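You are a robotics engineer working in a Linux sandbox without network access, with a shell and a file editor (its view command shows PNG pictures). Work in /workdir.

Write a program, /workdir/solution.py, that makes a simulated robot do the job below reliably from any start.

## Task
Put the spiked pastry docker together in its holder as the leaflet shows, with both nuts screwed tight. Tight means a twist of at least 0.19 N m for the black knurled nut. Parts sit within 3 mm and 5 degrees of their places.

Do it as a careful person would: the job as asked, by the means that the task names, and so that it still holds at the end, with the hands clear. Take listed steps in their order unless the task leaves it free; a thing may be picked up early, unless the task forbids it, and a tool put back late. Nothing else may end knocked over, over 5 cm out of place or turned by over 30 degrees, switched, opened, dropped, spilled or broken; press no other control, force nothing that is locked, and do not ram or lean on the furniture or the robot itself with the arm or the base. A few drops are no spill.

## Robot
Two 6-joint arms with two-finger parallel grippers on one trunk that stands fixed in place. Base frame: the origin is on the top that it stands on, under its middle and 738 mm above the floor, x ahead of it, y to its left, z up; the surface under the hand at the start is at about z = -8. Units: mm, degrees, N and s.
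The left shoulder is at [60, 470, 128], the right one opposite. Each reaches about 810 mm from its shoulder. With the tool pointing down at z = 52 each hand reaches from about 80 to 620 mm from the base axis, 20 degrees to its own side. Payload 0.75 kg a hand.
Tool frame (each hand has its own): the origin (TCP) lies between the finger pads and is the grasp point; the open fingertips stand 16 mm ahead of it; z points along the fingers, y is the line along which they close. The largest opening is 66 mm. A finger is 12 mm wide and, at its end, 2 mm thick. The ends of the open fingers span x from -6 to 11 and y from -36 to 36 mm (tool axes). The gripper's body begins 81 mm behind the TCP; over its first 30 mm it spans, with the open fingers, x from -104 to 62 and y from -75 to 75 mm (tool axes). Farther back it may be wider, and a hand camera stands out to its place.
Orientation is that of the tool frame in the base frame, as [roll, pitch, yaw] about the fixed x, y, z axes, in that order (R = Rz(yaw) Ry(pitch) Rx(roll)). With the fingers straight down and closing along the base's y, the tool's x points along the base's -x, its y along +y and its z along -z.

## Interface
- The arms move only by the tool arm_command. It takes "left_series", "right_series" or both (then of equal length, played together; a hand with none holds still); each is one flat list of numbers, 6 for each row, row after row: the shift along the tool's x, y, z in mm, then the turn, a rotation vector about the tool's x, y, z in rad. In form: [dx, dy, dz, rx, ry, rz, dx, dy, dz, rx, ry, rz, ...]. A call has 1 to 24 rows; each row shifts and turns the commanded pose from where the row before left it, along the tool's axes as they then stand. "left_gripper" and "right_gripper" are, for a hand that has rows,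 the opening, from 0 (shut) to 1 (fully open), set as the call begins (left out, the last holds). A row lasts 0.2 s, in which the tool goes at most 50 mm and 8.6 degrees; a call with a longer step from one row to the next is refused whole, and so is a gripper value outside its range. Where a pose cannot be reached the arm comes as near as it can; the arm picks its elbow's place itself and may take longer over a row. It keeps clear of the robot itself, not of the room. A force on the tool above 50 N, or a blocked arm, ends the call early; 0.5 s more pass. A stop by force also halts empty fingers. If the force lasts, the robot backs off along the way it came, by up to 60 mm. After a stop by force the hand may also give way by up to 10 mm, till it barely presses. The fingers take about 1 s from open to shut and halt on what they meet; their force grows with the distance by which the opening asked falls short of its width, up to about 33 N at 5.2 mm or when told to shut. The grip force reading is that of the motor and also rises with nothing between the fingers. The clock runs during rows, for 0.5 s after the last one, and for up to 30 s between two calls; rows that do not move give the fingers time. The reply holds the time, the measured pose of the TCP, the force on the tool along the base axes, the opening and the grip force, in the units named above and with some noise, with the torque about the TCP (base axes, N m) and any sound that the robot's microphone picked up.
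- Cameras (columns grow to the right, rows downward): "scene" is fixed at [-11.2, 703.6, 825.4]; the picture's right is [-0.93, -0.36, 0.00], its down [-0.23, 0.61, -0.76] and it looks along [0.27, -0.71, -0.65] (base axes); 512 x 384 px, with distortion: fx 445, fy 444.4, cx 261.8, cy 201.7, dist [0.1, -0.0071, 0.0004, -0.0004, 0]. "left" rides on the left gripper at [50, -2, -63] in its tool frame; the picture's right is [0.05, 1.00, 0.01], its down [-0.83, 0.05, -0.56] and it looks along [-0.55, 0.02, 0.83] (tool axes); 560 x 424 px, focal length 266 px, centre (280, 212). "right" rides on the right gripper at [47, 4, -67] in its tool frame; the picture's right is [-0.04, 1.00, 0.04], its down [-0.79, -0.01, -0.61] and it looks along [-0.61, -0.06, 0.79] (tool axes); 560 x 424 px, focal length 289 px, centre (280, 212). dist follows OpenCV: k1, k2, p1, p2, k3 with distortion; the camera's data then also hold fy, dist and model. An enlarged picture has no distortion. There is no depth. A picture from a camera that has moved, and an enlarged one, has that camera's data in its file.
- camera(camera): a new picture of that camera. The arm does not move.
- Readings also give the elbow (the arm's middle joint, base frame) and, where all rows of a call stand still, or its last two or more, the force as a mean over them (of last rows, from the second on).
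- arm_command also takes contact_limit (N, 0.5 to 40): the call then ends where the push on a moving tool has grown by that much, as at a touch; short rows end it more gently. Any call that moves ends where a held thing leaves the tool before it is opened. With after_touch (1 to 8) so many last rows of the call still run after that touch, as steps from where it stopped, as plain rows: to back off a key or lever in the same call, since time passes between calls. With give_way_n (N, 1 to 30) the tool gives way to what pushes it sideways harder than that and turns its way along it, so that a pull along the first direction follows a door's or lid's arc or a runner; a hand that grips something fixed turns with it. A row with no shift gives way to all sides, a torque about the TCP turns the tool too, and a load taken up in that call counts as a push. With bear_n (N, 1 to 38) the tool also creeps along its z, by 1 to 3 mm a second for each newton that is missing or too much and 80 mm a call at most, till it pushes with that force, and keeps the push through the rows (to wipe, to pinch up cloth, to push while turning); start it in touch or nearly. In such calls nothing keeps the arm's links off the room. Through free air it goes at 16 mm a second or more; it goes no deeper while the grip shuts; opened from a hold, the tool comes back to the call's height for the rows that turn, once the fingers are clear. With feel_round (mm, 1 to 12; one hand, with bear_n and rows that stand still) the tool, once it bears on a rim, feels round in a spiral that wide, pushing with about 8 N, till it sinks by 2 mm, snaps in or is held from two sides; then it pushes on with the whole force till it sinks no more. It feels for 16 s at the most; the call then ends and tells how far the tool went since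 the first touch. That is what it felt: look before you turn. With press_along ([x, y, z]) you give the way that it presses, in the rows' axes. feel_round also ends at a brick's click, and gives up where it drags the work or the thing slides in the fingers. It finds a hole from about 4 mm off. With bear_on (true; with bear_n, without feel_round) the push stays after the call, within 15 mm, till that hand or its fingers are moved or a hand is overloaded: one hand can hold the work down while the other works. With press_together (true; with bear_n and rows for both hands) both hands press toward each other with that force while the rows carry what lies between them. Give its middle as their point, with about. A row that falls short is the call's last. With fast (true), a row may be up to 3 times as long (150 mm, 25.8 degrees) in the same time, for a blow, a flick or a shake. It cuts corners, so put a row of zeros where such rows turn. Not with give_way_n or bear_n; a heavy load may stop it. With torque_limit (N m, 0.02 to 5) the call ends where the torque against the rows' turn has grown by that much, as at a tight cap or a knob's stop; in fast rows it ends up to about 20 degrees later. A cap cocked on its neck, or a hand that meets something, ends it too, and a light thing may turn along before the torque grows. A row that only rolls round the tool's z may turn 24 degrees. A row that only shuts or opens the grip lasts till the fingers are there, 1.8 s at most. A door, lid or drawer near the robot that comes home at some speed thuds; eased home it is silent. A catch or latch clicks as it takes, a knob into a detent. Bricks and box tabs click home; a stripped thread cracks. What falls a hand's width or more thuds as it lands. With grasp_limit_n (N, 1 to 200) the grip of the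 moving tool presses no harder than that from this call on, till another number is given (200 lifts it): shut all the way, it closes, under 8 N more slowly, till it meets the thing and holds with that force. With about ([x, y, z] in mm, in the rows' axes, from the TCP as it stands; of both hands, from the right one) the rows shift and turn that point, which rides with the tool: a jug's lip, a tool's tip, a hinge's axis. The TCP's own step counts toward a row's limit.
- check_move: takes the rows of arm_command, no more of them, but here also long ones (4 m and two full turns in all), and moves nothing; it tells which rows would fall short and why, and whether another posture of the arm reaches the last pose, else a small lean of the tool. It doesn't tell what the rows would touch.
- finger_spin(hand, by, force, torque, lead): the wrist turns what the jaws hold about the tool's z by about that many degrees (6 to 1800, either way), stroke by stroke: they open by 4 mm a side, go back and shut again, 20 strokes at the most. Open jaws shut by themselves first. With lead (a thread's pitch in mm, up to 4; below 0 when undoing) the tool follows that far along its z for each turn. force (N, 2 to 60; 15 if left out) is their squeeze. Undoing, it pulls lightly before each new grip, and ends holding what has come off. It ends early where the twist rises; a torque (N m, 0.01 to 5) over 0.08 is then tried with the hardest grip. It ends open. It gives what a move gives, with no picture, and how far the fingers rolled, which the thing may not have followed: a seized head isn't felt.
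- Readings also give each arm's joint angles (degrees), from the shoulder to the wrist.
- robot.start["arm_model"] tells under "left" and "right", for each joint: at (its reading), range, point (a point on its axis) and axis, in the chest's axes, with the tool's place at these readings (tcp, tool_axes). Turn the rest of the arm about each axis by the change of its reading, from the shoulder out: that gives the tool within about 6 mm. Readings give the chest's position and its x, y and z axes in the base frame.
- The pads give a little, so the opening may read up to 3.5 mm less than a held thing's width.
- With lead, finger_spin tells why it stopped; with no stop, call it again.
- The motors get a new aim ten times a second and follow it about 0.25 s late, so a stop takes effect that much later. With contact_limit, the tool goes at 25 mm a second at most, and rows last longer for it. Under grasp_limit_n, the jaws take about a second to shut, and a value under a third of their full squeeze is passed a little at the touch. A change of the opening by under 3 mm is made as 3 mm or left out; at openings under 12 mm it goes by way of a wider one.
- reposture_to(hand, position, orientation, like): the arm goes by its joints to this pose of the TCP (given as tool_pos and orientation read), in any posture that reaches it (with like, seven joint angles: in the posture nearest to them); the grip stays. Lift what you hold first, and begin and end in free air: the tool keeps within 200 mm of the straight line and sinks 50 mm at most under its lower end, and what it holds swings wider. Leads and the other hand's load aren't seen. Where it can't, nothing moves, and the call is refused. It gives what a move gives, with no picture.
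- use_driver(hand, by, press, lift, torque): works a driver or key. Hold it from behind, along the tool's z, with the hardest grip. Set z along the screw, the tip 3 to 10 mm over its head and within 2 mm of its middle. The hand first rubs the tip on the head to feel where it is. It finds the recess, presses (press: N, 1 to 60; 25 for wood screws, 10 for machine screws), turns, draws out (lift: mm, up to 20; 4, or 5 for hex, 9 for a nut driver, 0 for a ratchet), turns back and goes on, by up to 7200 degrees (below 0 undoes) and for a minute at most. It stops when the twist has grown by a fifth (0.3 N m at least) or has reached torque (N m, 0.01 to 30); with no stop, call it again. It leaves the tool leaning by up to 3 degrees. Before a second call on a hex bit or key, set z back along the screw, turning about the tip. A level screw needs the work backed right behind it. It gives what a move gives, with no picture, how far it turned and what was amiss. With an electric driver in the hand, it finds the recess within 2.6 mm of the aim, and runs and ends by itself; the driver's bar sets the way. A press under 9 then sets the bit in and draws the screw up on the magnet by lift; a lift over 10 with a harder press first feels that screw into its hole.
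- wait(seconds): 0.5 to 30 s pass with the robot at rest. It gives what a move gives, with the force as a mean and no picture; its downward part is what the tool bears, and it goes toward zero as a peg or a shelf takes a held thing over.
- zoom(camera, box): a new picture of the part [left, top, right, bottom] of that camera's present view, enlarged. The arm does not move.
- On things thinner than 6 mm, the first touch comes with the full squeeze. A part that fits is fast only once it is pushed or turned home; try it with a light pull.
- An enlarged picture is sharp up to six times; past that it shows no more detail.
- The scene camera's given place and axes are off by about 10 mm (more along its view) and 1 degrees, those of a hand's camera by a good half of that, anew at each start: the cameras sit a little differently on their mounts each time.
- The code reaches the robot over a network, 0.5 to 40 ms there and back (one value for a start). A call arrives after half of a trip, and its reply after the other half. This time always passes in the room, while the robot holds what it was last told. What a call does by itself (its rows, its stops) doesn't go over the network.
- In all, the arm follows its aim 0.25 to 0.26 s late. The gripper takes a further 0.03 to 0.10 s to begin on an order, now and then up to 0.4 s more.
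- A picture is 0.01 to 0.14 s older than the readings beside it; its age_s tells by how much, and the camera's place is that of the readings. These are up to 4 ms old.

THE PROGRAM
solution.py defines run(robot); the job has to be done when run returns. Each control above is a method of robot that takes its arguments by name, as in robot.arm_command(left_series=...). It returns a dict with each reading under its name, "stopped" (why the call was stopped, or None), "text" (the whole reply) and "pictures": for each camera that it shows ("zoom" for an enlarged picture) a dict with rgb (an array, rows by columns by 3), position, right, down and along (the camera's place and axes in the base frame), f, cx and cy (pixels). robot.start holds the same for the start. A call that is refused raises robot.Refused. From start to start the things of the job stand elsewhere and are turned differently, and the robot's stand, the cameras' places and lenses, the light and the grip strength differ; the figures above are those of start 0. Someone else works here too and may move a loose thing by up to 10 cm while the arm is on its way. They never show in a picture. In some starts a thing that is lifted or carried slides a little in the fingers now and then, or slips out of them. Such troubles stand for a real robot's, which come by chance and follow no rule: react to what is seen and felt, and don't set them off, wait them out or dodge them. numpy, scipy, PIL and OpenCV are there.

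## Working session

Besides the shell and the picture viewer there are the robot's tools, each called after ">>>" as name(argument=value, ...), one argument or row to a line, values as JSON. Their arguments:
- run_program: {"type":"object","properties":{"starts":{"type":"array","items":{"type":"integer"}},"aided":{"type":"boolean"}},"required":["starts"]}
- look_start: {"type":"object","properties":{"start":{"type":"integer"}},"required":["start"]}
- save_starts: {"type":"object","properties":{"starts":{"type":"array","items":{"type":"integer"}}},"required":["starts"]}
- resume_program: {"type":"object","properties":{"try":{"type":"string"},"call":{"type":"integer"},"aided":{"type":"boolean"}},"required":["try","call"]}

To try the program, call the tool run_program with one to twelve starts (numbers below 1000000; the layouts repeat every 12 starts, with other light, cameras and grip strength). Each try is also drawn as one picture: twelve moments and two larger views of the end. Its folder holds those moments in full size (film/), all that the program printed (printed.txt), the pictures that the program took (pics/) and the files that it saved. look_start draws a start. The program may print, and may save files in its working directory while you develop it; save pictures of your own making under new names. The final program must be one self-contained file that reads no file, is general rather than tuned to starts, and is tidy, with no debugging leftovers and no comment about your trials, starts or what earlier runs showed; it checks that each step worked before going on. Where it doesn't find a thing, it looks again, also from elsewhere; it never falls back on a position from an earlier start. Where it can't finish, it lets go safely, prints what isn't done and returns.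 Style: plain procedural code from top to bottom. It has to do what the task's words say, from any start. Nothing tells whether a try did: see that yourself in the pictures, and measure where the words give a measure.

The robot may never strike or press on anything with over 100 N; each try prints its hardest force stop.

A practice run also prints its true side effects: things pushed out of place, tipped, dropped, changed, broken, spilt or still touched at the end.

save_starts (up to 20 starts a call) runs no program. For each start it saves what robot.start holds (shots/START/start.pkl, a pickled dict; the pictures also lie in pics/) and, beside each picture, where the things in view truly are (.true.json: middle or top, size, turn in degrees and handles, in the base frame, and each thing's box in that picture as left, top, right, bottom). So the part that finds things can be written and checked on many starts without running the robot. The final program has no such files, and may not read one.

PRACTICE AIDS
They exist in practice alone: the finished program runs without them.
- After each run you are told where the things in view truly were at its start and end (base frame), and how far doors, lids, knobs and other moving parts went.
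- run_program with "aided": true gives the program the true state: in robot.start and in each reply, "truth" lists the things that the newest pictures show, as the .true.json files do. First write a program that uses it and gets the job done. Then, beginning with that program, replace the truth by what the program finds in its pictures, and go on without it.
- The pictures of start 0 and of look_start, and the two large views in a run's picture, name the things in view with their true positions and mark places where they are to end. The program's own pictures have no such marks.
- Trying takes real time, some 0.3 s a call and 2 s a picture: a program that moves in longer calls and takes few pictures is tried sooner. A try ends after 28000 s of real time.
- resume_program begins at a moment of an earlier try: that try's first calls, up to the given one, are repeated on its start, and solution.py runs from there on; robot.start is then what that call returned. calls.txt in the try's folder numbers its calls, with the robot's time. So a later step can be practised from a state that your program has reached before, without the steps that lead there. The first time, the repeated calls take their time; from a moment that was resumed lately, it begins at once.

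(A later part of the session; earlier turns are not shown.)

```bash
cd /workdir/dev && sed -n 1,420p main.py
```

```text
"""Puts the spiked pastry docker together in its holder.

Both hand cameras survey the table. Their sightings give the places of the parts and also the errors of
the arms and cameras. Then four wheels with a spacer between each two go on the axle, the side arm goes
over both studs, and a nut is screwed tight on each stud.

Lengths are in mm, with z = 0 on the table top. A pose is a 4 x 4 matrix. That of a part lies in the
middle of its top face and includes the kit's scale; that of the frame lies on the table under the axle,
with x toward the post.
"""
from contextlib import suppress
from itertools import combinations, product
from types import SimpleNamespace as Record

import cv2
import numpy as np
from scipy.spatial import KDTree
from scipy.spatial.transform import Rotation

# The kit at scale 1. The wall is how far down a part's side shows, the grip what the fingers read on it.
PARTS = {"wheel": Record(radius=16.8, height=16, hole=5.9, wall=0, grip=48.5, lies=16),
         "spacer": Record(radius=10.8, height=10, hole=5.9, wall=9.6, grip=20, lies=10),
         "nut": Record(radius=12.6, height=14, hole=3.8, wall=10.8, grip=24.5, lies=14),
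         "side arm": Record(radius=43, height=8, hole=3.7, wall=8, grip=25, lies=23)}
STACK = ["wheel", "spacer", "wheel", "spacer", "wheel", "spacer", "wheel"]
STUDS = {"axle": 0, "post": 60}
BAR_TOP, SHOULDER, SIDE_ARM_TOP, STUD_TIP, NUT_TOP = 18, 114, 122, 135, 136
TIGHT, TIGHT_ENOUGH = 0.33, 0.23  # N m beyond the wrist's friction; the lower one counts where the pads slip
LEANS = (0, 12, -12, 24, -24, 34, -34)
SHIFTS = [(0, 0, 0), (0, 0, 0), (1.3, 0, 0), (-1.3, 0, 0), (0, 1.3, 0), (0, -1.3, 0)]  # for one attempt after another

# The hand in tool axes. For the fingers, y counts from the pad.
PAD = np.array([3, 0, 15.5])
FINGER_CORNERS = np.array([(x, y, 16.5) for x in (-2.5, 9) for y in (-0.5, 3.5)]
                          + [(x, y, z) for x, z in ((-38, -65), (21, -40)) for y in (6, 29)])
FINGER_BOXES = np.array([[(-6, 0, 5), (11, 7, 16)], [(-13, 0, -10), (15, 14, 5)],
                         [(-21, 3, -30), (20, 23, -10)], [(-28, 6, -73), (28, 27, -30)]])
BODY_BOXES = np.array([[(-21, 0, -101), (21, 75, -73)], [(-26, 0, -103), (31, 75, -96)],
                       [(19, 0, -98), (62, 17, -73)], [(-42, 0, -230), (20, 28, -87)],
                       [(-117, 0, -140), (-40, 26, -96)], [(28, 0, -73), (60, 15, -45)]])
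LOAD_BOX = np.array([[(-55, 0, 0), (60, 26, 25)]])

# Postures of the six moving joints; the same angles mirror the pose for the other arm.
JOINTS = [0, 1, 3, 4, 5, 6]
PARK = np.radians([-10, -25, 100, 0, 100, 0])
SURVEY = np.radians([[55, -5, 80, 20, 110, 65], [55, -20, 95, 10, 70, 115], [70, 5, 70, -10, 70, 145],
                     [70, 10, 65, 15, 85, 155], [0, -20, 95, 25, 85, 145], [0, -20, 95, 30, 115, 45],
                     [50, 30, 45, 15, 110, -5], [60, -5, 95, -25, 65, -90], [65, 15, 60, -35, 110, -110],
                     [70, -5, 85, -25, 115, -125], [5, -5, 80, -25, 115, -100]])

# Likely size of an arm's errors: joint offsets, joint sag, base shift and turn, camera shift and turn.
DOUBT = np.r_[1, 1, 1, 3, 3, 3, 0.01, 0.5, 0.5, 0.3, 0.3, 0.01, 6, 6, 8, 0.7, 0.7, 0.7, 5, 5, 10, 0.6, 0.6, 0.6]

MAP_CORNER, MAP_SIZE = np.array([0, -780]), (700, 1560)  # top views, one pixel a mm
ACROSS = np.linspace(-8, 8, 161)  # how far to each side of an outline its edge is sought


# ---------------------------------------------------------------- poses

def rigid(shift=(0, 0, 0), degrees=(0, 0, 0)):
    pose = np.eye(4)
    pose[:3, :3] = cv2.Rodrigues(np.radians(degrees))[0]
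    pose[:3, 3] = shift
    return pose


def pose_of(axes, place):
    return rigid(place, Rotation.from_matrix(np.transpose(axes)).as_rotvec(degrees=True))


def level_pose(place, yaw=0, scale=1):
    return rigid(place, (0, 0, yaw)) @ np.diag([scale, scale, scale, 1])


def hand_pose(place, yaw, lean, point):
    """The downward tool pose that brings a point, given in tool axes, to a place."""
    return level_pose(place, yaw) @ rigid(degrees=(0, 180 + lean, 0)) @ rigid(-np.asarray(point))


def raised(pose, by):
    return rigid((0, 0, by)) @ pose


def nudged(pose, step):
    """The pose shifted (mm), turned about its origin (degrees) and scaled (percent)."""
    moved = pose.copy()
    moved[:3, :3] = rigid(degrees=step[3:6])[:3, :3] @ pose[:3, :3] * (1 + step[6] / 100)
    moved[:3, 3] += step[:3]
    return moved


def apply(pose, points):
    return points @ pose[:3, :3].T + pose[:3, 3]


def yaw_of(pose):
    return np.degrees(np.arctan2(pose[1, 0], pose[0, 0]))


def scale_of(pose):
    return np.linalg.norm(pose[:3, 0])


def tilt_of(pose):
    return np.degrees(np.arctan2(np.linalg.norm(pose[:2, 2]), abs(pose[2, 2])))


def apart(pose, other):
    return np.linalg.norm(pose[:2, 3] - other[:2, 3])


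def miss(goal, now):
    turn = Rotation.from_matrix(goal[:3, :3] @ now[:3, :3].T).as_rotvec()
    return np.r_[goal[:3, 3] - now[:3, 3], turn]


# ---------------------------------------------------------------- the arms

def read_pose(reply, name):
    turn = Rotation.from_euler("xyz", reply[name + "_orientation"], degrees=True)
    return rigid(reply[name + "_tool_pos"], turn.as_rotvec(degrees=True))


def make_arm(robot, name):
    model, picture = robot.start["arm_model"][name], robot.start["pictures"][name]
    chest = np.round(robot.start["chest position"])
    tool = pose_of(model["tool_axes"], model["tcp"] + chest)
    axes, points = np.array(model["axis"])[JOINTS], np.array(model["point"])[JOINTS] + chest
    axes /= np.linalg.norm(axes, axis=1, keepdims=True)
    side = np.sign(axes[0, 2])
    axes[5], points[5] = side * tool[:3, 2], tool[:3, 3]
    twists = np.zeros((6, 4, 4))
    twists[:, :3, :3] = np.cross(np.eye(3), axes[:, None])
    twists[:, :3, 3] = np.cross(points, axes)
    camera = pose_of([picture["right"], picture["down"], picture["along"]], picture["position"])
    start = np.radians(model["at"])[JOINTS]
    arm = Record(robot=robot, name=name, side=side, twists=twists, start=start, aim=start, tool=tool,
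                 shoulder=points[1], limits=np.radians(model["range"])[JOINTS], errors=np.zeros(len(DOUBT)),
                 mount=np.linalg.inv(read_pose(robot.start, name)) @ camera, focal=picture["f"],
                 size=np.array(picture["rgb"].shape[1::-1]), load=None)
    take_readings(arm, robot.start)
    return arm


def chain(arm, q):
    """The tool's pose and Jacobian as the robot reckons them, for one posture or many."""
    pose, twists = np.broadcast_to(np.eye(4), np.shape(q)[:-1] + (4, 4)), []
    for twist, angle in zip(arm.twists, (q - arm.start).T[..., None, None]):
        twists.append(pose @ twist @ np.linalg.inv(pose))
        pose = pose @ (np.eye(4) + np.sin(angle) * twist + (1 - np.cos(angle)) * (twist @ twist))
    pose, twists = pose @ arm.tool, np.array(twists)
    columns = np.concatenate([(twists @ pose)[..., :3, 3], twists[..., [2, 0, 1], [1, 2, 0]]], -1)
    return pose, np.moveaxis(columns, 0, -1)


def tool_pose(arm, q=None, errors=None):
    """Where the tool truly is at these joint readings."""
    q, errors = arm.q if q is None else q, arm.errors if errors is None else errors
    lever = chain(arm, q)[1][..., 2, :] / 300
    pose = chain(arm, q + np.radians(errors[:6] + errors[6:12] * lever))[0]
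    return rigid(arm.shoulder + errors[12:15], errors[15:18]) @ rigid(-arm.shoulder) @ pose


def camera_pose(arm, q, errors):
    return tool_pose(arm, q, errors) @ arm.mount @ rigid(errors[18:21], errors[21:24])


def posture(arm, goal, q=None):
    """The joint readings that put the tool at the goal, or None."""
    reach = apply(goal, np.array([0, 0, -200])) - arm.shoulder
    if np.linalg.norm(reach) > 615:
        return None
    if q is None:
        waist = np.arctan2(reach[1], reach[0])
        wrist = (waist - np.radians(yaw_of(goal))) % (2 * np.pi) - np.pi
        q = np.array([arm.side * waist, 0.2, 1.5, 0, 1.4, arm.side * wrist])
    weight = np.array([0.005] * 3 + [1] * 3)
    for _ in range(25):
        off = miss(goal, tool_pose(arm, q)) * weight
        if np.linalg.norm(off) < 1e-4:
            within = np.all((arm.limits[:, 0] + 0.07 < q) & (q < arm.limits[:, 1] - 0.07))
            return q if within and q[2] > 0.4 and q[4] > 0.4 else None
        slopes = chain(arm, q)[1] * weight[:, None]
        step = np.linalg.solve(slopes.T @ slopes + 1e-4 * np.eye(6), slopes.T @ off)
        q = q + step / max(1, 2 * np.abs(step).max())
    return None


def take_readings(arm, reply):
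    """Keeps the readings, with the coarsely given joint angles refined by the tool's pose."""
    q = np.radians(reply[arm.name + "_joint angles"])[JOINTS]
    pose, jacobian = chain(arm, q)
    weight = np.r_[[25] * 3, [2000] * 9]
    wanted = np.r_[miss(read_pose(reply, arm.name), pose), np.zeros(6)] * weight
    arm.q = q + np.linalg.lstsq(np.r_[jacobian, np.eye(6)] * weight[:, None], wanted, rcond=None)[0]
    arm.push = reply[arm.name + "_force"][2]
    arm.twist = -pose[:3, 2] @ reply[arm.name + "_torque"]
    arm.gap = reply[arm.name + "_finger_gap"]


def resynchronise(arm):
    """Makes the robot's commanded pose the measured one again."""
    pose = chain(arm, arm.q)[0]
    angles = Rotation.from_matrix(pose[:3, :3]).as_euler("xyz", degrees=True)
    with suppress(arm.robot.Refused):
        take_readings(arm, arm.robot.reposture_to(hand=arm.name, position=pose[:3, 3].tolist(), orientation=angles.tolist(),
                                                  like=np.insert(np.degrees(arm.q), 2, 0).tolist()))


def drive(arm, path, gap=None):
    """Commands one posture a row. False where the robot ended the move early."""
    options = {} if gap is None else {arm.name + "_gripper": float(min(1, gap / 66))}
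    for first in range(0, len(path), 24):
        stretch = np.array([arm.aim, *path[first:first + 24]])
        poses = chain(arm, stretch)[0]
        steps = np.linalg.inv(poses[:-1]) @ poses[1:]
        rows = np.c_[steps[:, :3, 3], Rotation.from_matrix(steps[:, :3, :3]).as_rotvec()]
        options[arm.name + "_series"] = rows.round(7).ravel().tolist()
        reply = arm.robot.arm_command(**options)
        take_readings(arm, reply)
        astray = "out of reach" in reply["text"] or np.abs(stretch[-1] - arm.q).max() > 0.12
        if astray and not reply["stopped"]:
            resynchronise(arm)
        if astray or reply["stopped"]:
            arm.aim = arm.q
            return False
        arm.aim = stretch[-1]
    return True


def between(arm, begin, end, stride=40):
    """Postures from one to another, close enough to each other for one row each."""
    poses = chain(arm, np.linspace(begin, end, 11))[0]
    steps = np.array([miss(b, a) for a, b in zip(poses, poses[1:])]).reshape(10, 2, 3)
    turn = 0.4 if np.array_equal(begin[:5], end[:5]) else 0.14
    rows = int((np.linalg.norm(steps, axis=2) * 10 / [stride, turn]).max()) + 1
    return list(np.linspace(begin, end, rows + 1)[1:])


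def grip(arm, gap):
    drive(arm, [arm.aim], gap)
    drive(arm, [arm.aim])


def roll(arm, degrees):
    """Turns the wrist; a positive angle tightens."""
    return drive(arm, between(arm, arm.aim, arm.aim + np.radians([0, 0, 0, 0, 0, arm.side * degrees])))


def plumb(arm, q, by, stride=20):
    """Postures straight up or down from q. Past the arm's reach, the shoulder alone lifts."""
    rows = int(abs(by) / stride) + 1
    path = [q]
    for _ in range(rows):
        following = posture(arm, raised(tool_pose(arm, path[-1]), by / rows), path[-1])
        if following is None:
            following = path[-1] + np.eye(6)[1] * by / rows / chain(arm, path[-1])[1][2, 1]
        path += between(arm, path[-1], following)
    return path[1:]


def lift(arm, by, stride=15):
    return drive(arm, plumb(arm, arm.aim, by, stride))


def correct(arm, goal):
    """One step of feedback. Small sideways errors are left to the wrist, whose joints stick least."""
    off, jacobian = miss(goal, tool_pose(arm)), chain(arm, arm.q)[1]
    strain = jacobian[:2] @ (arm.aim - arm.q)
    if np.linalg.norm(strain) > 16 and strain @ off[:2] > 0:  # something holds the tool sideways
        off[:2] = 0
    if np.linalg.norm(off[:2]) > 2.5 or np.linalg.norm(off[3:5]) > 0.02:
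        step = 0.8 * np.linalg.solve(jacobian, off)
    else:
        step = np.linalg.solve(jacobian, off * [0, 0, 1, 0, 0, 0])
        step[3:] += 0.7 * np.linalg.solve(jacobian[[0, 1, 5], 3:], off[[0, 1, 5]])
    return drive(arm, between(arm, arm.aim, arm.aim + step, 6))


def settle(arm, goal, within, slack=2.5):
    """Corrects the aim till the tool is at the goal, with some slack in height. False where it stays well off."""
    for _ in range(12):
        off = miss(goal, tool_pose(arm))
        if np.linalg.norm(off[:2]) < within and abs(off[2]) < slack and np.linalg.norm(off[3:]) < 0.02:
            return True
        if not correct(arm, raised(goal, -off[2] * (abs(off[2]) < slack))) or arm.push > 25:
            return False
    return apart(goal, tool_pose(arm)) < 2


def lower(arm, goal, stride):
    """Goes down to the goal in short steps. Where the tool meets something, it eases off and returns False."""
    free, eased = [], arm.aim
    for _ in range(60):
        above = tool_pose(arm)[2, 3] - goal[2, 3]
        if above < 0.7:
            return True
        step = min(stride, 0.6 + 0.7 * above)
        if not correct(arm, raised(goal, above - step)):
            return False
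        if above - (tool_pose(arm)[2, 3] - goal[2, 3]) > 0.6 * step and arm.push < 20:
            free, eased = free + [arm.push], arm.aim
        elif arm.push > (max(2, np.median(free)) + 5 if free else 15):
            break
    drive(arm, between(arm, arm.aim, eased))
    return False


# ---------------------------------------------------------------- pictures

def project(view, points):
    local = (points - view.pose[:3, 3]) @ view.pose[:3, :3]
    return local[..., :2] / np.maximum(local[..., 2:], 1) * view.focal + view.centre


def sample(image, pixels):
    return cv2.remap(image, pixels.clip(-9, 9999).astype(np.float32), None, cv2.INTER_LINEAR)


def place_view(view):
    """Works out where the camera was, and which pixels the fingers leave free."""
    view.pose = camera_pose(view.arm, view.q, view.arm.errors)
    view.free = np.pad(np.ones(np.subtract(view.rgb.shape[:2], 8), np.uint8), 4)
    for side in (-1, 1):
        corners = (FINGER_CORNERS + [0, view.gap / 2, 0]) * [1, side, 1]
        pixels = project(view, apply(tool_pose(view.arm, view.q), corners))
        cv2.fillConvexPoly(view.free, cv2.convexHull(pixels.astype(np.int32)), 0)
    return view


def make_view(arm, picture):
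    return place_view(Record(arm=arm, q=arm.q, gap=arm.gap, rgb=picture["rgb"], focal=picture["f"],
                             centre=np.array([picture["cx"], picture["cy"]]) - 0.5))


def look(arm):
    return make_view(arm, arm.robot.camera(camera=arm.name)["pictures"][arm.name])


def look_closely(arm, point, radius):
    local = apply(np.linalg.inv(camera_pose(arm, arm.q, arm.errors)), point)
    half = radius * arm.focal * np.linalg.norm(local) / local[2] ** 2
    half = arm.size * np.clip(half / arm.size[1], 1 / 12, 1 / 2)
    middle = np.clip(local[:2] / local[2] * arm.focal + arm.size / 2, half, arm.size - half)
    box = np.r_[middle - half, middle + half].round().astype(int).tolist()
    return make_view(arm, arm.robot.zoom(camera=arm.name, box=box)["pictures"]["zoom"])


def top_view(view, height):
    """The picture as it would lie on a level plane, and where it shows that plane steeply enough."""
    eye = view.pose[:3, 3] - np.r_[MAP_CORNER, height]
    lens = np.array([[view.focal, 0, view.centre[0]], [0, view.focal, view.centre[1]], [0, 0, 1]])
    warp = lens @ view.pose[:3, :3].T @ np.c_[np.eye(3)[:, :2], -eye]
    rgb, free = (cv2.warpPerspective(image, warp, MAP_SIZE, flags=cv2.INTER_LINEAR | cv2.WARP_INVERSE_MAP)
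                 for image in (view.rgb, view.free))
    return rgb, free & cv2.circle(np.zeros_like(free), (int(eye[0]), int(eye[1])), int(1.25 * eye[2]), 1, -1)


def tints(rgb):
    """Lightness, blueness and redness, each on a log scale; wood doesn't count as red."""
    red, green, blue = np.moveaxis(np.log(rgb.astype(np.float32) + 10), -1, 0)
    return (red + green + blue) / 3, blue - red, red - green - 0.7 * np.maximum(0, green - blue)


def tints_at(view, pose, curve):
    return tints(sample(view.rgb, project(view, apply(pose, curve[:, :3]))[None])[0])


# ---------------------------------------------------------------- outlines
# A curve is an array of rows: a point and the direction along the curve.

def circle(radius, height, x=0, count=48):
    angles = np.linspace(0, 2 * np.pi, count, endpoint=False)
    out = np.c_[np.cos(angles), np.sin(angles), np.zeros(count)]
    return np.c_[radius * out + [x, 0, height], np.cross([0, 0, 1], out)]


def segment(begin, end, count):
    along = np.subtract(end, begin)
    return np.c_[np.linspace(begin, end, count + 2)[1:-1], np.tile(along / np.linalg.norm(along), (count, 1))]


def bar(height, x=0):
    corners = [(x - 43, -13, height), (x + 43, -13, height), (x + 43, 13, height), (x - 43, 13, height)]
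    return np.vstack([segment(corners[i - 1], corners[i], 28 if i % 2 else 12) for i in range(4)])


def flanks(radius, low, high, eye):
    """The two lines along which the eye sees past an upright rod."""
    toward = np.arctan2(eye[1], eye[0])
    spread = np.arccos(min(1, radius / np.hypot(eye[1], eye[0])))
    feet = [(radius * np.cos(angle), radius * np.sin(angle)) for angle in (toward - spread, toward + spread)]
    return np.vstack([segment((*foot, low), (*foot, high), 16) for foot in feet])


def facing(curve, eye):
    return (np.cross(curve[:, 3:], [0, 0, 1]) * (eye - curve[:, :3])).sum(1) > 0


def stud(eye):
    rim = circle(3, -1, count=24)
    return np.r_[circle(2.15, 0, count=24), rim[~facing(rim, eye)], flanks(3, -12, -1, eye)]


def upright(name, eye):
    """The axle or the post, from its stud's tip down."""
    radius, shoulder = 5 if name == "axle" else 9, SHOULDER - STUD_TIP - 0.7
    return np.r_[stud(eye), circle(radius, shoulder, count=4 * radius), flanks(radius, -65, shoulder, eye)]


def outline(kind, eye):
    """The edges that a thing shows to an eye, all in the thing's own axes."""
    if kind in STUDS:
        return upright(kind, eye)
    tips = {name: np.array([x, 0, STUD_TIP, 0, 0, 0]) for name, x in STUDS.items()}
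    if kind == "studs":
        return np.vstack([stud(eye - tip[:3]) + tip for tip in tips.values()])
    if kind == "frame":
        return np.vstack([bar(BAR_TOP, 30)] + [upright(name, eye - tip[:3]) + tip for name, tip in tips.items()])
    size = PARTS[kind]
```

```bash
cd /workdir/dev && sed -n 420,800p main.py
```

```text
    size = PARTS[kind]
    if kind == "side arm":
        top, holes = bar(0), np.r_[circle(size.hole, 0, -30, 32), circle(size.hole, 0, 30, 32)]
    else:
        top, holes = circle(size.radius, 0), circle(size.hole, 0)
    foot = (top - [0, 0, size.wall, 0, 0, 0])[facing(top, eye) & (size.wall > 0)]
    return np.r_[top, holes, foot]


def edges(view, image, kind, pose):
    """For each point of the outline: how it moves with the pose, the edges across it, whether it shows."""
    curve = outline(kind, apply(np.linalg.inv(pose), view.pose[:3, 3]))
    pixels = project(view, apply(pose, curve[:, :3]))
    normals = (project(view, apply(pose, curve[:, :3] + curve[:, 3:] / 100)) - pixels)[:, ::-1] * [1, -1]
    normals /= np.linalg.norm(normals, axis=1, keepdims=True) + 1e-9
    per_mm = view.focal / apply(np.linalg.inv(view.pose) @ pose, curve[:, :3])[:, 2].mean()
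    moves = np.array([project(view, apply(nudged(pose, step), curve[:, :3])) for step in np.eye(7) / 10])
    slopes = ((moves - pixels) * normals).sum(2).T * 10 / per_mm
    line, step = pixels[:, None] + normals[:, None] * ACROSS[:, None] * per_mm, 1.2 * normals[:, None]
    contrast = np.linalg.norm(sample(image, line + step) - sample(image, line - step), axis=2)
    crest = contrast >= cv2.dilate(contrast, np.ones((1, 7)))
    strength = crest * sample(view.free, line) * np.maximum(0, contrast - 0.25) / (contrast + 0.75)
    shown = sample(view.free, pixels[:, None])[:, 0] > 0
    return slopes[shown], strength[shown], shown


def fit(views, kind, pose, spread):
    """Moves the pose, by about the spread (see nudged), till its outline lies on the pictures' edges.

    Returns it with the share of the outline that found an edge.
    """
    spread, dice, moved = np.array(spread, float), np.random.default_rng(0), np.zeros(7)
    images = [cv2.GaussianBlur(np.sqrt(view.rgb.astype(np.float32)), (0, 0), 1) for view in views]
    for share, slack in ((1, 0.7), (0.5, 0.5), (0.2, 0.3), (0, 0.35), (0, 0.25), (0, 0.25)):
        found = [edges(view, image, kind, pose) for view, image in zip(views, images)]
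        slopes, strength, shown = map(np.concatenate, zip(*found))
        if shown.mean() < 0.35:
            return pose, 0
        slopes = slopes * spread
        if share:
            bell = np.exp(-0.5 * (ACROSS[None, 60:101] / slack) ** 2)
            near = np.minimum(0.8, cv2.filter2D(strength, -1, bell))
            tries = dice.uniform(-share, share, (3000, 7)) * (spread > 0)
            columns = (tries @ slopes.T * 10 + 80.5).clip(0, 160).astype(np.uint8)
            score = near[np.arange(len(near)), columns].mean(1) - 0.01 * ((moved + tries) ** 2).sum(1)
            step = tries[score.argmax()]
        else:
            pull = strength * np.exp(-0.5 * (ACROSS / slack) ** 2)
            weighted = slopes.T * pull.max(1)
            step = np.linalg.solve(weighted @ slopes + 0.1 * np.eye(7),
                                   weighted @ ACROSS[pull.argmax(1)] - 0.1 * moved)
        pose, moved = nudged(pose, step * spread), moved + step
    return pose, (strength[:, np.abs(ACROSS) < 0.45].max(1) > 0.15).mean()


# ---------------------------------------------------------------- finding things

def ring(radius):
    return cv2.circle(np.zeros((2 * radius + 1,) * 2, np.uint8), (radius, radius), radius, 1)


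def ring_mean(image, radius):
    return cv2.filter2D(image, -1, ring(radius) / ring(radius).sum())


def candidates(view):
    """Kinds and rough poses of whatever looks like a loose part in a wide picture."""
    rgb, shown = top_view(view, 12)
    usable = cv2.erode(shown, np.ones((31, 31)))
    if not usable.any():
        return []
    light, blue, red = tints(rgb)
    hub = cv2.erode(light, ring(11))
    dark = cv2.dilate(light + (np.abs(red) + np.abs(blue)) / 2, ring(8))
    scores = {"wheel": np.minimum(hub - ring_mean(light, 2), 2 * (hub - ring_mean(light, 23)) + 0.15),
              "spacer": cv2.erode(blue, ring(8)) - np.maximum(ring_mean(blue, 19), np.median(blue[usable > 0])),
              "nut": (cv2.erode(light, ring(22)) + ring_mean(light, 22)) / 2 - dark}
    found = []
    for (kind, score), top in zip(scores.items(), (13, 15, 19)):
        score = score * usable
        for _ in range(5):
            best, spot = cv2.minMaxLoc(score)[1::2]
            if best > 0.18:
                found.append((kind, level_pose(np.r_[MAP_CORNER + spot, top])))
                cv2.circle(score, spot, 20, 0, -1)
    reds = (red > np.median(red[usable > 0]) + 0.45) & shown
    for contour in cv2.findContours(reds, cv2.RETR_EXTERNAL, cv2.CHAIN_APPROX_NONE)[0]:
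        middle, sides, yaw = cv2.minAreaRect(contour)
        if 70 < max(sides) < 115 and 20 < min(sides) < 45:
            found.append(("side arm", level_pose(np.r_[MAP_CORNER + middle, 16], yaw + 90 * (sides[0] < sides[1]),
                                                 max(sides) / 88)))
    return found


def slid(view, pose, ratio):
    """The pose that looks the same from that many times as far."""
    eye = view.pose[:3, 3]
    return level_pose(eye, 0, ratio) @ rigid(-eye) @ pose


def at_height(view, pose, height):
    return slid(view, pose, (view.pose[2, 3] - height) / (view.pose[2, 3] - pose[2, 3]))


def recognise(view, kind, guess):
    """The pose of such a part near the guess, or None. A wheel's x runs along one of its upper spikes."""
    size = PARTS[kind]
    pose, support = fit([view], kind, guess, (5, 5, 0, 0, 0, 6 * (kind == "side arm"), 12))
    face = tints_at(view, pose, circle(min(11, (size.radius + size.hole) / 2), 0))[0]
    plain = np.subtract(*np.percentile(face, [75, 25])) < 0.15
    if support < (0.75 if not plain else 0.38 if kind == "wheel" else 0.5):
        return None
    if kind == "wheel":
        upper, under = (np.mean([tints_at(view, pose, circle(radius, height, count=240))[0]
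                                 for radius in (19, 21, 23)], 0).reshape(8, 30).mean(0) for height in (-3, -11))
        spikes = upper + np.roll(under, 15) / 2
        return pose @ rigid(degrees=(0, 0, 1.5 * spikes.argmax())) if spikes.max() - spikes.mean() > 0.17 else None
    return pose


def sightings(arm, view, kinds):
    """Each part of these kinds in a wide picture, as its kind, an enlarged view and its pose there."""
    for kind, guess in candidates(view):
        if kind in kinds:
            close = look_closely(arm, guess[:3, 3], PARTS[kind].radius + 22)
            pose = recognise(close, kind, guess)
            if pose is not None:
                yield kind, close, pose


def keep_sighting(job, view, kind, pose, height):
    job.sightings.append(Record(arm=view.arm, q=view.q, kind=kind, height=height,
                                local=np.linalg.inv(view.pose) @ pose))


def sighted_places(job, errors):
    """Where each line of sight comes down to its thing's height, given both arms' errors."""
    places = np.zeros((len(job.sightings), 3))
    for arm, own_errors in zip(job.arms, errors.reshape(2, -1)):
        own = [seen for seen in job.sightings if seen.arm is arm]
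        if own:
            cameras = camera_pose(arm, np.array([seen.q for seen in own]), own_errors)
            rays = np.einsum("nij,nj->ni", cameras[:, :3, :3], [seen.local[:3, 3] for seen in own])
            drop = job.scale * np.array([seen.height for seen in own]) - cameras[:, 2, 3]
            places[[seen.arm is arm for seen in job.sightings]] = cameras[:, :3, 3] + rays * (drop / rays[:, 2])[:, None]
    return places


def calibrate(job, widths):
    """Finds the arms' errors that make the sightings of each thing coincide, and returns the sighted poses.

    Sightings count as the same thing when they are about a width apart; the widths narrow in turn.
    """
    doubt, errors = np.r_[DOUBT, DOUBT], np.r_[job.arms[0].errors, job.arms[1].errors]
    kinds = np.array([seen.kind for seen in job.sightings])
    noise = np.array([0.05 + np.linalg.norm(seen.local[:3, 3]) / 1400 for seen in job.sightings])
    for width in widths:
        places = sighted_places(job, errors)[:, :2]
        distances = np.linalg.norm(places[:, None] - places, axis=2)
        same = np.exp(-0.5 * (distances / width) ** 2) * (kinds[:, None] == kinds) / noise ** 2
        scatter = (np.eye(len(kinds)) - same / same.sum(1, keepdims=True)) / (noise[:, None] + width / 12)
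        slopes = np.array([100 * (scatter @ (sighted_places(job, errors + step)[:, :2] - places)).ravel()
                           for step in np.diag(doubt) / 100])
        errors = errors - doubt * np.linalg.solve(slopes @ slopes.T + np.eye(len(doubt)),
                                                  slopes @ (scatter @ places).ravel() + errors / doubt)
    job.arms[0].errors, job.arms[1].errors = errors.reshape(2, -1)
    poses = []
    for seen in job.sightings:
        camera = Record(pose=camera_pose(seen.arm, seen.q, seen.arm.errors))
        poses.append(at_height(camera, camera.pose @ seen.local, seen.height * job.scale))
    job.scale = np.median([scale_of(pose) for pose in poses])
    return poses


def mean_top_view(views, height, tint):
    total, count = 0, 0
    for view in views:
        rgb, shown = top_view(view, height)
        value = tints(rgb)[tint]
        if shown.any():
            total, count = total + shown * np.minimum(0.7, value - np.median(value[shown > 0])), count + shown
    return total / (count + np.float32(1))


def find_frame(job, views):
    """The frame's rough pose: red all up the post, with the handle on one side and the bar on the other."""
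    post, handle, foot = (cv2.blur(mean_top_view(views, height * job.scale, 2), (15, 15)) for height in (100, 60, 17))
    best = (0, None)
    for _ in range(5):
        redness, spot = cv2.minMaxLoc(post)[1::2]
        cv2.circle(post, spot, 40, 0, -1)
        for yaw in range(0, 360, 2):
            pose = level_pose(np.r_[MAP_CORNER + spot, 0], yaw, job.scale) @ rigid((-60, 0, 0))
            along = [sample(image, apply(pose, segment((x, 0, 0), (x + 60, 0, 0), 12)[:, :3])[None, :, :2] - MAP_CORNER).mean()
                     for image, x in ((handle, 110), (foot, -8))]
            best = max(best, (min(redness, *along) + sum(along), pose), key=lambda entry: entry[0])
    return best[1] if best[0] > 1 else None


def printed_points(views):
    """Points above the table at which two pictures show the same detail."""
    sift, found, points = cv2.SIFT_create(600, contrastThreshold=0.02), [], [np.zeros((0, 3))]
    for view in views:
        keys, looks = sift.detectAndCompute(cv2.cvtColor(view.rgb, cv2.COLOR_RGB2GRAY), view.free)
        if len(keys) > 1:
            rays = np.c_[cv2.KeyPoint_convert(keys) - view.centre, [view.focal] * len(keys)] @ view.pose[:3, :3].T
            found.append((view.pose[:3, 3], rays / np.linalg.norm(rays, axis=1, keepdims=True), looks))
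    for (eye, rays, looks), (other_eye, other_rays, other_looks) in combinations(found, 2):
        for best, second in cv2.BFMatcher().knnMatch(looks, other_looks, 2):
            ray, other = rays[best.queryIdx], other_rays[best.trainIdx]
            if best.distance < 0.8 * second.distance and ray @ other < 0.99:
                far, other_far = np.linalg.lstsq(np.c_[ray, -other], other_eye - eye, rcond=None)[0]
                point = eye + far * ray
                if np.linalg.norm(point - other_eye - other_far * other) < 1.5 and 80 < far < 700 and point[2] > 25:
                    points.append(point)
    return np.vstack(points)


def find_leaflets(views):
    """Points that cover the standing leaflets: leaning planes full of print."""
    points, dice, covers = printed_points(views), np.random.default_rng(0), [np.zeros((0, 3))]
    while len(points) > 40:
        face = np.zeros(len(points), bool)
        for first, second, third in points[dice.integers(len(points), size=(600, 3))]:
            normal = np.cross(second - first, third - first)
            if 0.2 * np.linalg.norm(normal) < abs(normal[2]) < 0.7 * np.linalg.norm(normal):
                near = np.abs((points - first) @ normal) < 3 * np.linalg.norm(normal)
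                near &= np.linalg.norm(points - np.median(points[near], 0), axis=1) < 380
                face = max(face, near, key=np.sum)
        if face.sum() < 40:
            break
        middle = points[face].mean(0)
        normal = np.linalg.svd(points[face] - middle, full_matrices=False)[2][2]
        along = np.cross([0, 0, 1], normal) / np.linalg.norm(normal[:2])
        upward = np.cross(normal, along) / np.linalg.norm(normal[:2])
        spans = np.sort((points[face] - middle) @ along)
        spans = max(np.split(spans, np.flatnonzero(np.diff(spans) > 70) + 1), key=len)
        covers.append([middle + span * along + (height - middle[2]) * upward
                       for span in np.linspace(spans[0] - 15, spans[-1] + 15, 36) for height in range(0, 271, 10)])
        points = points[~face & (KDTree(covers[-1]).query(points)[0] > 40)]
    return np.vstack(covers)


# ---------------------------------------------------------------- keeping clear

def block(low, high):
    return np.array(list(product(*(np.linspace(a, b, int((b - a) / 10) + 1 + (b > a)) for a, b in zip(low, high)))))


def rod(radius, low, high, x=0, y=0):
    rings = [circle(radius, z, x, 8 + radius // 2)[:, :3] for z in np.linspace(low, high, int((high - low) / 10) + 2)]
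    return np.vstack(rings) + [0, y, 0]


def robot_points(job):
    """Points that cover the camera pole and the arms' feet, with the room that the robot keeps from them."""
    points = [rod(48, 0, 70, 15), rod(32, 70, 330, 10)]
    for x, y, _ in (arm.shoulder for arm in job.arms):
        points += [rod(108, 10, 60, x, y), rod(72, 60, 100, x, y), rod(55, 100, 170, x, y)]
    return np.vstack(points)


def obstacles(job, but=None):
    points = [job.fixed]
    if job.frame is not None:
        holder = [block((-28, -34, 10), (190, 34, 10)), block((-21, -21, 18), (81, 21, 18)),
                  block((135, -23, 20), (160, 23, 70)), block((70, -11, 60), (187, 11, 74)),
                  rod(9, 18, SHOULDER, 60), rod(5, 18, SHOULDER), rod(3, SHOULDER, STUD_TIP), rod(3, SHOULDER, STUD_TIP, 60)]
        points.append(apply(job.frame, np.vstack(holder)))
    for part in job.loose + job.mounted:
        if part is not but:
            size = PARTS[part.kind]
            cover = block((-43, -13, 0), (43, 13, 0)) if part.kind == "side arm" else rod(int(size.grip / 2 + 1), -8, 0)
            points.append(apply(part.pose, cover))
    return np.vstack(points)


def clearance(pose, gap, points, loaded=False):
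    """The room between the hand and the nearest of the points, 60 mm at most."""
    local = apply(np.linalg.inv(pose), points[np.linalg.norm(points[:, :2] - pose[:2, 3], axis=1) < 230])
    local[:, 1] = np.abs(local[:, 1])
    boxes = np.r_[FINGER_BOXES + [0, gap / 2, 0], BODY_BOXES, LOAD_BOX[:loaded]]
    outside = np.maximum(0, np.maximum(boxes[:, 0] - local[:, None], local[:, None] - boxes[:, 1]))
    return np.sqrt((outside ** 2).sum(2).min(initial=3600))


def travel(job, arm, goal, gap=None):
    """Moves to a posture over the lowest way that is clear, with the other arm out of the way."""
    for other in job.arms:
        if other is not arm and goal is not PARK and np.abs(other.aim - PARK).max() > 0.1:
            travel(job, other, PARK)
    points, loaded = obstacles(job), arm.load is not None
    ends = tool_pose(arm, np.array([arm.aim, goal]))
    needed = min(25, *(clearance(pose, 66, points, loaded) - 3 for pose in ends))
    lowest = np.clip(ends[:, 2, 3].max(), 130 if apart(*ends) > 60 else 60, 260)
    for height in np.linspace(lowest, 320, 6):
        up, down = ([q] + (plumb(arm, q, height - pose[2, 3]) if height > pose[2, 3] else [])
                    for q, pose in zip((arm.aim, goal), ends))
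        poses = tool_pose(arm, np.array(between(arm, up[-1], down[-1], 15)))
        if all(clearance(pose, 66, points, loaded) > max(needed, 12) for pose in poses):
            break
    return drive(arm, up[1:] + between(arm, up[-1], down[-1], 30 if loaded else 40) + down[::-1], gap)


def best_posture(arm, poses, gap, points, room=20):
    """Of tool poses, the one that is upright, roomy and easy to reach: its cost, itself and its posture."""
    rated = []
    for pose in poses:
        if np.linalg.norm(apply(pose, np.array([0, 0, -200])) - arm.shoulder) < 615:
            free = clearance(pose, gap, points)
            if free > min(4, room / 5):
                rated.append((tilt_of(pose) ** 2 / 18 + max(0, room - free) ** 2 / 4, pose))
    best = (np.inf, None, None)
    for cost, pose in sorted(rated, key=lambda entry: entry[0]):
        q = posture(arm, pose) if cost < best[0] else None
        if q is not None and (q[2] > 0.75 or pose[2, 3] > 100):
            cost += 80 * max(0, 0.9 - q[2]) + abs(q[5] - arm.q[5]) + 20 * max(0, abs(q[5]) - 2.7)
            best = min(best, (cost, pose, q), key=lambda entry: entry[0])
    return best


# ---------------------------------------------------------------- the survey

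def survey(job):
    """Calibrates both arms and finds the parts, the frame and what stands around them."""
    views = []
    for shift in (0, 0.12):
        for arm, q in product(job.arms[::-1], SURVEY + shift * np.array([-1, 0, 0, 0, -1, 0.5])):
            travel(job, arm, q, 66)
            views.append(look(arm))
            for kind, view, pose in sightings(arm, views[-1], PARTS):
                keep_sighting(job, view, kind, pose, PARTS[kind].lies)
        if len(job.sightings) < 20:
            continue
        poses, job.loose = calibrate(job, [60, 50, 40, 30, 25, 20, 15, 10, 6, 3, 2, 1.5]), []
        for seen, pose in zip(job.sightings, poses):
            if sum(apart(pose, other) < 3 for other in poses) > 1:
                add_loose(job, seen.kind, pose)
        job.frame = find_frame(job, [place_view(view) for view in views])
        if job.frame is not None and job.loose:
            job.fixed = np.vstack([job.fixed, find_leaflets(views)])
            light = cv2.GaussianBlur(mean_top_view(views, 8, 0), (0, 0), 2)
            marked = np.abs(light - cv2.GaussianBlur(light, (0, 0), 12)) > 0.08
            marks = 4 * np.argwhere(marked[::4, ::4])[:, ::-1] + MAP_CORNER
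            job.clutter = marks[KDTree([part.pose[:2, 3] for part in job.loose]).query(marks)[0] > 40]
            return
    raise RuntimeError("the docker's frame and parts weren't found")


def add_loose(job, kind, pose):
    part = Record(kind=kind, pose=level_pose(pose[:3, 3], yaw_of(pose), job.scale), tried=[])
    job.loose = [other for other in job.loose if apart(other.pose, pose) > 14] + [part]


def on_frame(job, x, height):
    return level_pose(apply(job.frame, np.array([x, 0, height])), yaw_of(job.frame), job.scale)


def face(job, arm, place, yaws, point):
    """Brings a place to a point before the open hand, looking toward the handiest of the yaws."""
    poses = [hand_pose(place, yaw, lean, point) for yaw in yaws for lean in (0, 15, -15)]
    q = best_posture(arm, poses, 66, obstacles(job))[2]
    return q is not None and travel(job, arm, q, 66)


def face_frame(job, arm, bearings, x=30):
    return face(job, arm, on_frame(job, x, STUD_TIP)[:3, 3], yaw_of(job.frame) + np.array(bearings), (-25, 0, 50))


def sight_from_close_by(job):
    """Sharpens the calibration at the height at which the hands will take the parts."""
    for arm, (number, part) in product(job.arms, enumerate(job.loose)):
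        if face(job, arm, part.pose[:3, 3], 137 * number + np.array([-30, 0, 30]), (0, 0, 60)):
            view = look_closely(arm, part.pose[:3, 3], PARTS[part.kind].radius + 18)
            pose = recognise(view, part.kind, part.pose)
            if pose is not None:
                keep_sighting(job, view, part.kind, pose, PARTS[part.kind].lies)
    calibrate(job, [4, 3, 2, 1.5])


def measure_frame(job):
```

```bash
cd /workdir/dev && sed -n 800,1200p main.py
```

```text
def measure_frame(job):
    """Fits the frame in close pictures from all round, which also sharpen the calibration there."""
    views = []
    for arm in job.arms[::-1]:
        toward = job.frame[:2, 3] - arm.shoulder[:2]
        ahead = np.degrees(np.arctan2(toward[1], toward[0])) - yaw_of(job.frame)
        for bearing in (-140, -70, 0, 70, 140):
            if face_frame(job, arm, [ahead + bearing]):
                views.append(look_closely(arm, on_frame(job, 30, 110)[:3, 3], 60))
    if len(views) < 2:
        raise RuntimeError("the frame is out of reach")
    frame = level_pose(job.frame[:3, 3], yaw_of(job.frame), job.scale)
    frame = fit(views, "frame", frame, (6, 6, 0, 0, 0, 5, 0))[0]
    frame, support = fit(views, "frame", frame, (1.5, 1.5, 1, 0.5, 0.5, 1.5, 0))
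    if support < 0.45:
        raise RuntimeError("the frame doesn't look as it should")
    for view, (name, x) in product(views, STUDS.items()):
        pose, support = fit([view], name, frame @ rigid((x, 0, STUD_TIP)), (1.5, 1.5, 0, 0, 0, 0, 0))
        if support > 0.6:
            keep_sighting(job, view, name, pose, STUD_TIP)
    calibrate(job, [2, 1.5])
    job.frame = fit([place_view(view) for view in views], "frame", frame, (1.5, 1.5, 1, 0.5, 0.5, 1, 0))[0]


# ---------------------------------------------------------------- fetching parts

def located(job, view, kind, pose):
    """A sighted part's pose at the distance that its size tells, set on the table if it is about there."""
    pose = slid(view, pose, job.scale / scale_of(pose))
    tops = job.scale * np.array([PARTS[kind].lies, PARTS[kind].height])
    top = tops[np.abs(tops - pose[2, 3]).argmin()]
    if abs(pose[2, 3] - top) < 0.04 * view.pose[2, 3]:
        pose = at_height(view, pose, top)
    return level_pose(pose[:3, 3], yaw_of(pose), job.scale)


def scan(job, arm, kind):
    """Notes the loose parts of a kind in the camera's view. True where one of them is new."""
    known = len(job.loose)
    for _, view, pose in sightings(arm, look(arm), [kind]):
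        pose = located(job, view, kind, pose)
        if 0 < pose[2, 3] < 60 and apart(pose, job.frame) > 15:
            add_loose(job, kind, pose)
    return len(job.loose) > known


def search(job, kind, near):
    """Looks for one more loose part of a kind, first around a pose and then over the whole table."""
    for arm, yaw in product(job.arms, (0, 120, 240)):
        if face(job, arm, near[:3, 3] * [1, 1, 0], (yaw - 40, yaw, yaw + 40), (-80, 0, 210)) and scan(job, arm, kind):
            return True
    return any(travel(job, arm, q, 66) and scan(job, arm, kind) for arm, q in product(job.arms, SURVEY))


def opening(job, kind):
    return min(66, PARTS[kind].grip * job.scale + 16)


def nearest(arm, poses):
    return min(poses, key=lambda pose: np.linalg.norm(miss(pose, tool_pose(arm))[3:]))


def grasps(job, part, lean):
    """The tool poses that take a part: a wheel by two upper spikes, the side arm toward the end that the hand leans to."""
    foot = part.pose[:3, 3] - [0, 0, PARTS[part.kind].height * job.scale]
    step, along = {"wheel": (45, 0), "side arm": (180, lean)}.get(part.kind, (15, 0))
    return [level_pose(foot, yaw_of(part.pose) + yaw) @ hand_pose((along, 0, 1.5 + abs(lean) / 10), 0, lean, PAD)
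            for yaw in range(0, 360, step)]


def best_grasp(job, arm, part, lean):
    return best_posture(arm, grasps(job, part, lean), opening(job, part.kind), obstacles(job, but=part))


def pick(job, arm, part, lean):
    """Takes a loose part after a close look at it. False where it has gone or isn't caught."""
    size, q = PARTS[part.kind], best_grasp(job, arm, part, lean)[2]
    part.tried.append((arm.name, lean))
    if q is None or not travel(job, arm, plumb(arm, q, 50)[-1], opening(job, part.kind)):
        return False
    view = look_closely(arm, part.pose[:3, 3], size.radius + 18)
    pose = recognise(view, part.kind, part.pose)
    if pose is None:
        job.loose = [other for other in job.loose if other is not part]
        search(job, part.kind, part.pose)
        return False
    part.pose = located(job, view, part.kind, pose)
    goal = nearest(arm, grasps(job, part, lean))
    if lower(arm, raised(goal, 24), 10) and settle(arm, raised(goal, 22), 1):
        lower(arm, goal, 5)
    if np.linalg.norm(miss(goal, tool_pose(arm))[:3]) < 3.5:
        grip(arm, 0)
        if abs(arm.gap - size.grip * job.scale) < 4:
            job.loose = [other for other in job.loose if other is not part]
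            arm.load = Record(kind=part.kind, hold=np.linalg.inv(tool_pose(arm)) @ part.pose)
            arm.load.hold[1, 3] = 0
        else:
            grip(arm, opening(job, part.kind))
    lift(arm, 50)
    return arm.load is not None


def check_load(arm):
    """Measures how the held part sits in the fingers, where it may slide and pivot. False where it isn't seen there."""
    kind, tool = arm.load.kind, tool_pose(arm)
    view = look_closely(arm, apply(tool, arm.load.hold[:3, 3]), PARTS[kind].radius + 12)
    view.pose = np.linalg.inv(tool) @ view.pose
    swing = 4 * (kind == "side arm")
    shifted, support = fit([view], kind, arm.load.hold, (5, 2, 5, 0, 0, swing, 0))
    pivoted, better = fit([view], kind, shifted, (2, 1, 2, 1, 10, swing / 2, 0))
    if max(support, better) < 0.5:
        return False
    arm.load.hold = pivoted if better > support + 0.15 else shifted
    return True


def placings(arm, seat, step):
    """The tool poses that bring the held part to a seat, turned about its axis in steps of so many degrees."""
    return [seat @ rigid(degrees=(0, 0, yaw)) @ np.linalg.inv(arm.load.hold) for yaw in range(0, 360, step)]


def let_go(job, arm, rise):
    grip(arm, opening(job, arm.load.kind))
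    arm.load = None
    lift(arm, rise)


def put_down(job, arm, taker):
    """Lays the held part on a bare spot of the table that the taking arm reaches too."""
    kind, points = arm.load.kind, obstacles(job)
    top = PARTS[kind].height * job.scale
    spots = block((130, -600, top), (450, 600, top))
    room = KDTree(np.r_[job.clutter, points[:, :2]]).query(spots[:, :2])[0] - PARTS[kind].radius
    stretch = np.max([np.abs(np.linalg.norm((spots - each.shoulder)[:, :2], axis=1) - 350) for each in (arm, taker)], 0)
    costs = stretch + 10 * np.maximum(0, stretch - 180) - 8 * np.minimum(45, room)
    for spot in spots[costs.argsort()[:30]]:
        _, goal, q = best_posture(arm, placings(arm, level_pose(spot, 0, job.scale), 15), opening(job, kind), points)
        if q is not None and arm.gap > 4 and travel(job, arm, plumb(arm, q, 50)[-1]):
            lower(arm, goal, 5)
            add_loose(job, kind, goal @ arm.load.hold)
            let_go(job, arm, 50)
            return


# ---------------------------------------------------------------- putting it together

def points_beside(job, seat):
    """The obstacles, but for the axle's stack and the stud of this seat."""
    points = obstacles(job)
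    return points[KDTree([job.frame[:2, 3], seat[:2, 3]]).query(points[:, :2])[0] > 29]


def reach_cost(job, arm, kind, seat, lean):
    """How awkward it is for an arm to bring such a part over its stud."""
    place = np.r_[seat[:2, 3], (STUD_TIP + 10) * job.scale]
    poses = [hand_pose(place, yaw_of(seat) + yaw, lean, PAD) for yaw in range(0, 360, 180 if kind == "side arm" else 45)]
    return best_posture(arm, poses, opening(job, kind), job.fixed)[0]


def thread(job, arm, seat):
    """Lowers the held part over its stud and lets it go. False where it didn't go on."""
    kind = arm.load.kind
    step = 180 if kind == "side arm" else 15
    entry = raised(seat, (STUD_TIP + PARTS[kind].height) * job.scale - seat[2, 3])
    depth = 7 if kind == "nut" else min(80, entry[2, 3] - seat[2, 3])  # deeper, the stud would meet the palm
    for shift in SHIFTS:
        q = best_posture(arm, placings(arm, raised(entry, -depth), step), opening(job, kind), points_beside(job, seat))[2]
        if q is None or not travel(job, arm, plumb(arm, q, depth + 25)[-1]) or arm.gap < 4 or not check_load(arm):
            return False
        goal = rigid(shift) @ nearest(arm, placings(arm, entry, step))
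        if lower(arm, raised(goal, 4), 8) and settle(arm, raised(goal, 4), 0.35) and lower(arm, raised(goal, -6), 2):
            for wiggle in SHIFTS[1:6]:
                lower(arm, rigid(wiggle) @ raised(goal, -depth), 5)
                if tool_pose(arm)[2, 3] < goal[2, 3] - depth + 3:
                    break
                lift(arm, 10)
        sunk = goal[2, 3] - tool_pose(arm)[2, 3]
        if arm.gap > 4:
            check_load(arm)
        held = tool_pose(arm) @ arm.load.hold
        if arm.gap < 4 or held[2, 3] < entry[2, 3] - 4 and apart(held, seat) < 5 and tilt_of(held) < 9:
            let_go(job, arm, max(0, sunk) + 30)
            return True
        lift(arm, max(0, sunk) + 25)
    return False


def inspect(job, arm, kind, x, top):
    """Looks at the frame from both sides and notes where it stands. Returns the part's pose, or None."""
    views = []
    for side in (1, -1):
        if face_frame(job, arm, side * np.array([90, 60, 120]), x):
            views.append(look_closely(arm, on_frame(job, 30, (top + STUD_TIP) / 2)[:3, 3], 60))
    if not views:
        raise RuntimeError("the frame is out of reach")
    frame, support = fit(views, "frame" if top < SHOULDER else "studs", job.frame, (2, 2, 0, 0, 0, 2, 0))
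    if support > 0.4:
        job.frame = frame
    height, best = PARTS[kind].height, (0.4, None)
    for level in sorted({top, max(top, SHOULDER + height), STUD_TIP + height - 6}):
        pose = fit(views, kind, on_frame(job, x, level), (2, 2, 5, 0, 0, 0, 0))[0]
        pose, support = fit(views, kind, pose, (1, 1, 1, 4, 4, 0, 0))
        best = max(best, (support, pose), key=lambda entry: entry[0])
    return best[1]


def choose(job, kind, seat):
    """The handiest arm, part and lean, and the arm that is to take the part anew where this grasp can't seat it."""
    ways = list(product(job.arms, LEANS))
    costs = np.array([reach_cost(job, arm, kind, seat, lean) for arm, lean in ways])
    if np.isinf(costs.min()):
        raise RuntimeError("the frame is out of reach")
    handover, taker = costs.min() + 45, ways[costs.argmin()][0]
    choices = [((best_grasp(job, arm, part, lean)[0] + 40) * (1 + part.tried.count((arm.name, lean))) + min(cost, handover),
                arm, part, lean, taker if cost > handover else None)
               for (arm, lean), cost in zip(ways, costs) for part in job.loose if part.kind == kind]
    return min(choices, key=lambda choice: choice[0])[1:]


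def mount(job, kind, x, top):
    """Brings one part of a kind onto the frame, with its top at that height."""
    for _ in range(16):
        seat = on_frame(job, x, top)
        if not any(part.kind == kind for part in job.loose) and not search(job, kind, seat):
            break
        arm, part, lean, taker = choose(job, kind, seat)
        if not pick(job, arm, part, lean):
            continue
        if taker is None and arm.gap > 4 and thread(job, arm, seat):
            pose = inspect(job, arm, kind, x, top)
            if pose is None:
                search(job, kind, seat)
            elif pose[2, 3] - seat[2, 3] > (10 if kind == "nut" else 3):
                add_loose(job, kind, pose)
            else:
                job.mounted.append(Record(kind=kind, pose=seat))
                return
            continue
        put_down(job, arm, taker or arm)
        if arm.load is not None:
            if arm.gap > 4:
                break
            arm.load = None
            search(job, kind, tool_pose(arm))
    raise RuntimeError(f"a {kind} couldn't be put on")


def roll_range(job, arm, q):
    """The widest range of the wrist in which the hand stays clear, in the order in which it tightens."""
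    angles = arm.side * np.radians(np.arange(-165, 166, 5))
    poses = tool_pose(arm, np.c_[np.tile(q[:5], (len(angles), 1)), angles])
    blocked = np.flatnonzero([True] + [clearance(pose, 45, job.fixed) < 15 for pose in poses] + [True])
    widest = np.diff(blocked).argmax()
    return angles[blocked[widest]], angles[blocked[widest + 1] - 2]


def stroke(arm, end, friction):
    """Turns the held nut till the wrist is at that angle. True where the nut came tight before."""
    twists = [0] * 10
    while arm.side * (end - arm.aim[5]) > 0.05:
        roll(arm, min(np.degrees(abs(end - arm.aim[5])), 4 if twists[-1] > 0.1 else 20))
        twists.append(arm.twist - friction)
        if min(twists[-2:]) > TIGHT or min(twists[-10:]) > TIGHT_ENOUGH:
            return True
    return False


def screw(job, x):
    """Runs the nut on a stud down with strokes of the wrist and tightens it."""
    seat = on_frame(job, x, NUT_TOP)
    arm = min(job.arms, key=lambda each: reach_cost(job, each, "nut", seat, 0))
    place = on_frame(job, x, SIDE_ARM_TOP)[:3, 3] + [0, 0, PAD[2] + 6.5]
    poses = [hand_pose(place, yaw, 0, (0, 0, 0)) for yaw in range(0, 360, 30)]
    q = best_posture(arm, poses, opening(job, "nut"), job.fixed)[2]
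    if q is None:
        raise RuntimeError("a nut is out of reach")
    q[5], end = roll_range(job, arm, q)
    travel(job, arm, plumb(arm, q, 40)[-1], opening(job, "nut"))
    friction = np.median([arm.twist for _ in range(7) if roll(arm, 8)])
    tight, turned = False, 0
    while not tight and turned < 14 * 2 * np.pi:
        roll(arm, arm.side * np.degrees(q[5] - arm.aim[5]))
        goal = hand_pose(place, yaw_of(tool_pose(arm)) + 180, 0, (0, 0, 0))
        lower(arm, goal, 6)
        settle(arm, goal, 0.6, 1.3)
        grip(arm, 0)
        if abs(arm.gap - PARTS["nut"].grip * job.scale) > 4:
            break
        tight, turned = stroke(arm, end, friction), turned + abs(end - q[5])
        grip(arm, opening(job, "nut"))
    grip(arm, opening(job, "nut"))
    lift(arm, 50)
    pose = inspect(job, arm, "nut", x, NUT_TOP)
    if not tight or pose is None or pose[2, 3] - seat[2, 3] > 2:
        raise RuntimeError("a nut couldn't be screwed tight")


def run(robot):
    job = Record(arms=[make_arm(robot, name) for name in ("right", "left")], sightings=[], scale=1.0,
                 frame=None, loose=[], mounted=[], clutter=None)
    job.fixed = robot_points(job)
    try:
        survey(job)
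        sight_from_close_by(job)
        measure_frame(job)
        for kind, height in zip(STACK, np.cumsum([PARTS[kind].height for kind in STACK])):
            mount(job, kind, STUDS["axle"], BAR_TOP + height)
        mount(job, "side arm", STUDS["post"] / 2, SIDE_ARM_TOP)
        for x in STUDS.values():
            mount(job, "nut", x, NUT_TOP)
            screw(job, x)
        print("The docker is put together and both nuts are tight.")
    except (RuntimeError, robot.Refused) as trouble:
        print(f"Not finished: {trouble}. On the frame: {', '.join(part.kind for part in job.mounted) or 'nothing'}.")
    for arm in job.arms:
        with suppress(robot.Refused):
            if arm.load is not None:
                put_down(job, arm, arm)
            travel(job, arm, PARK)
```

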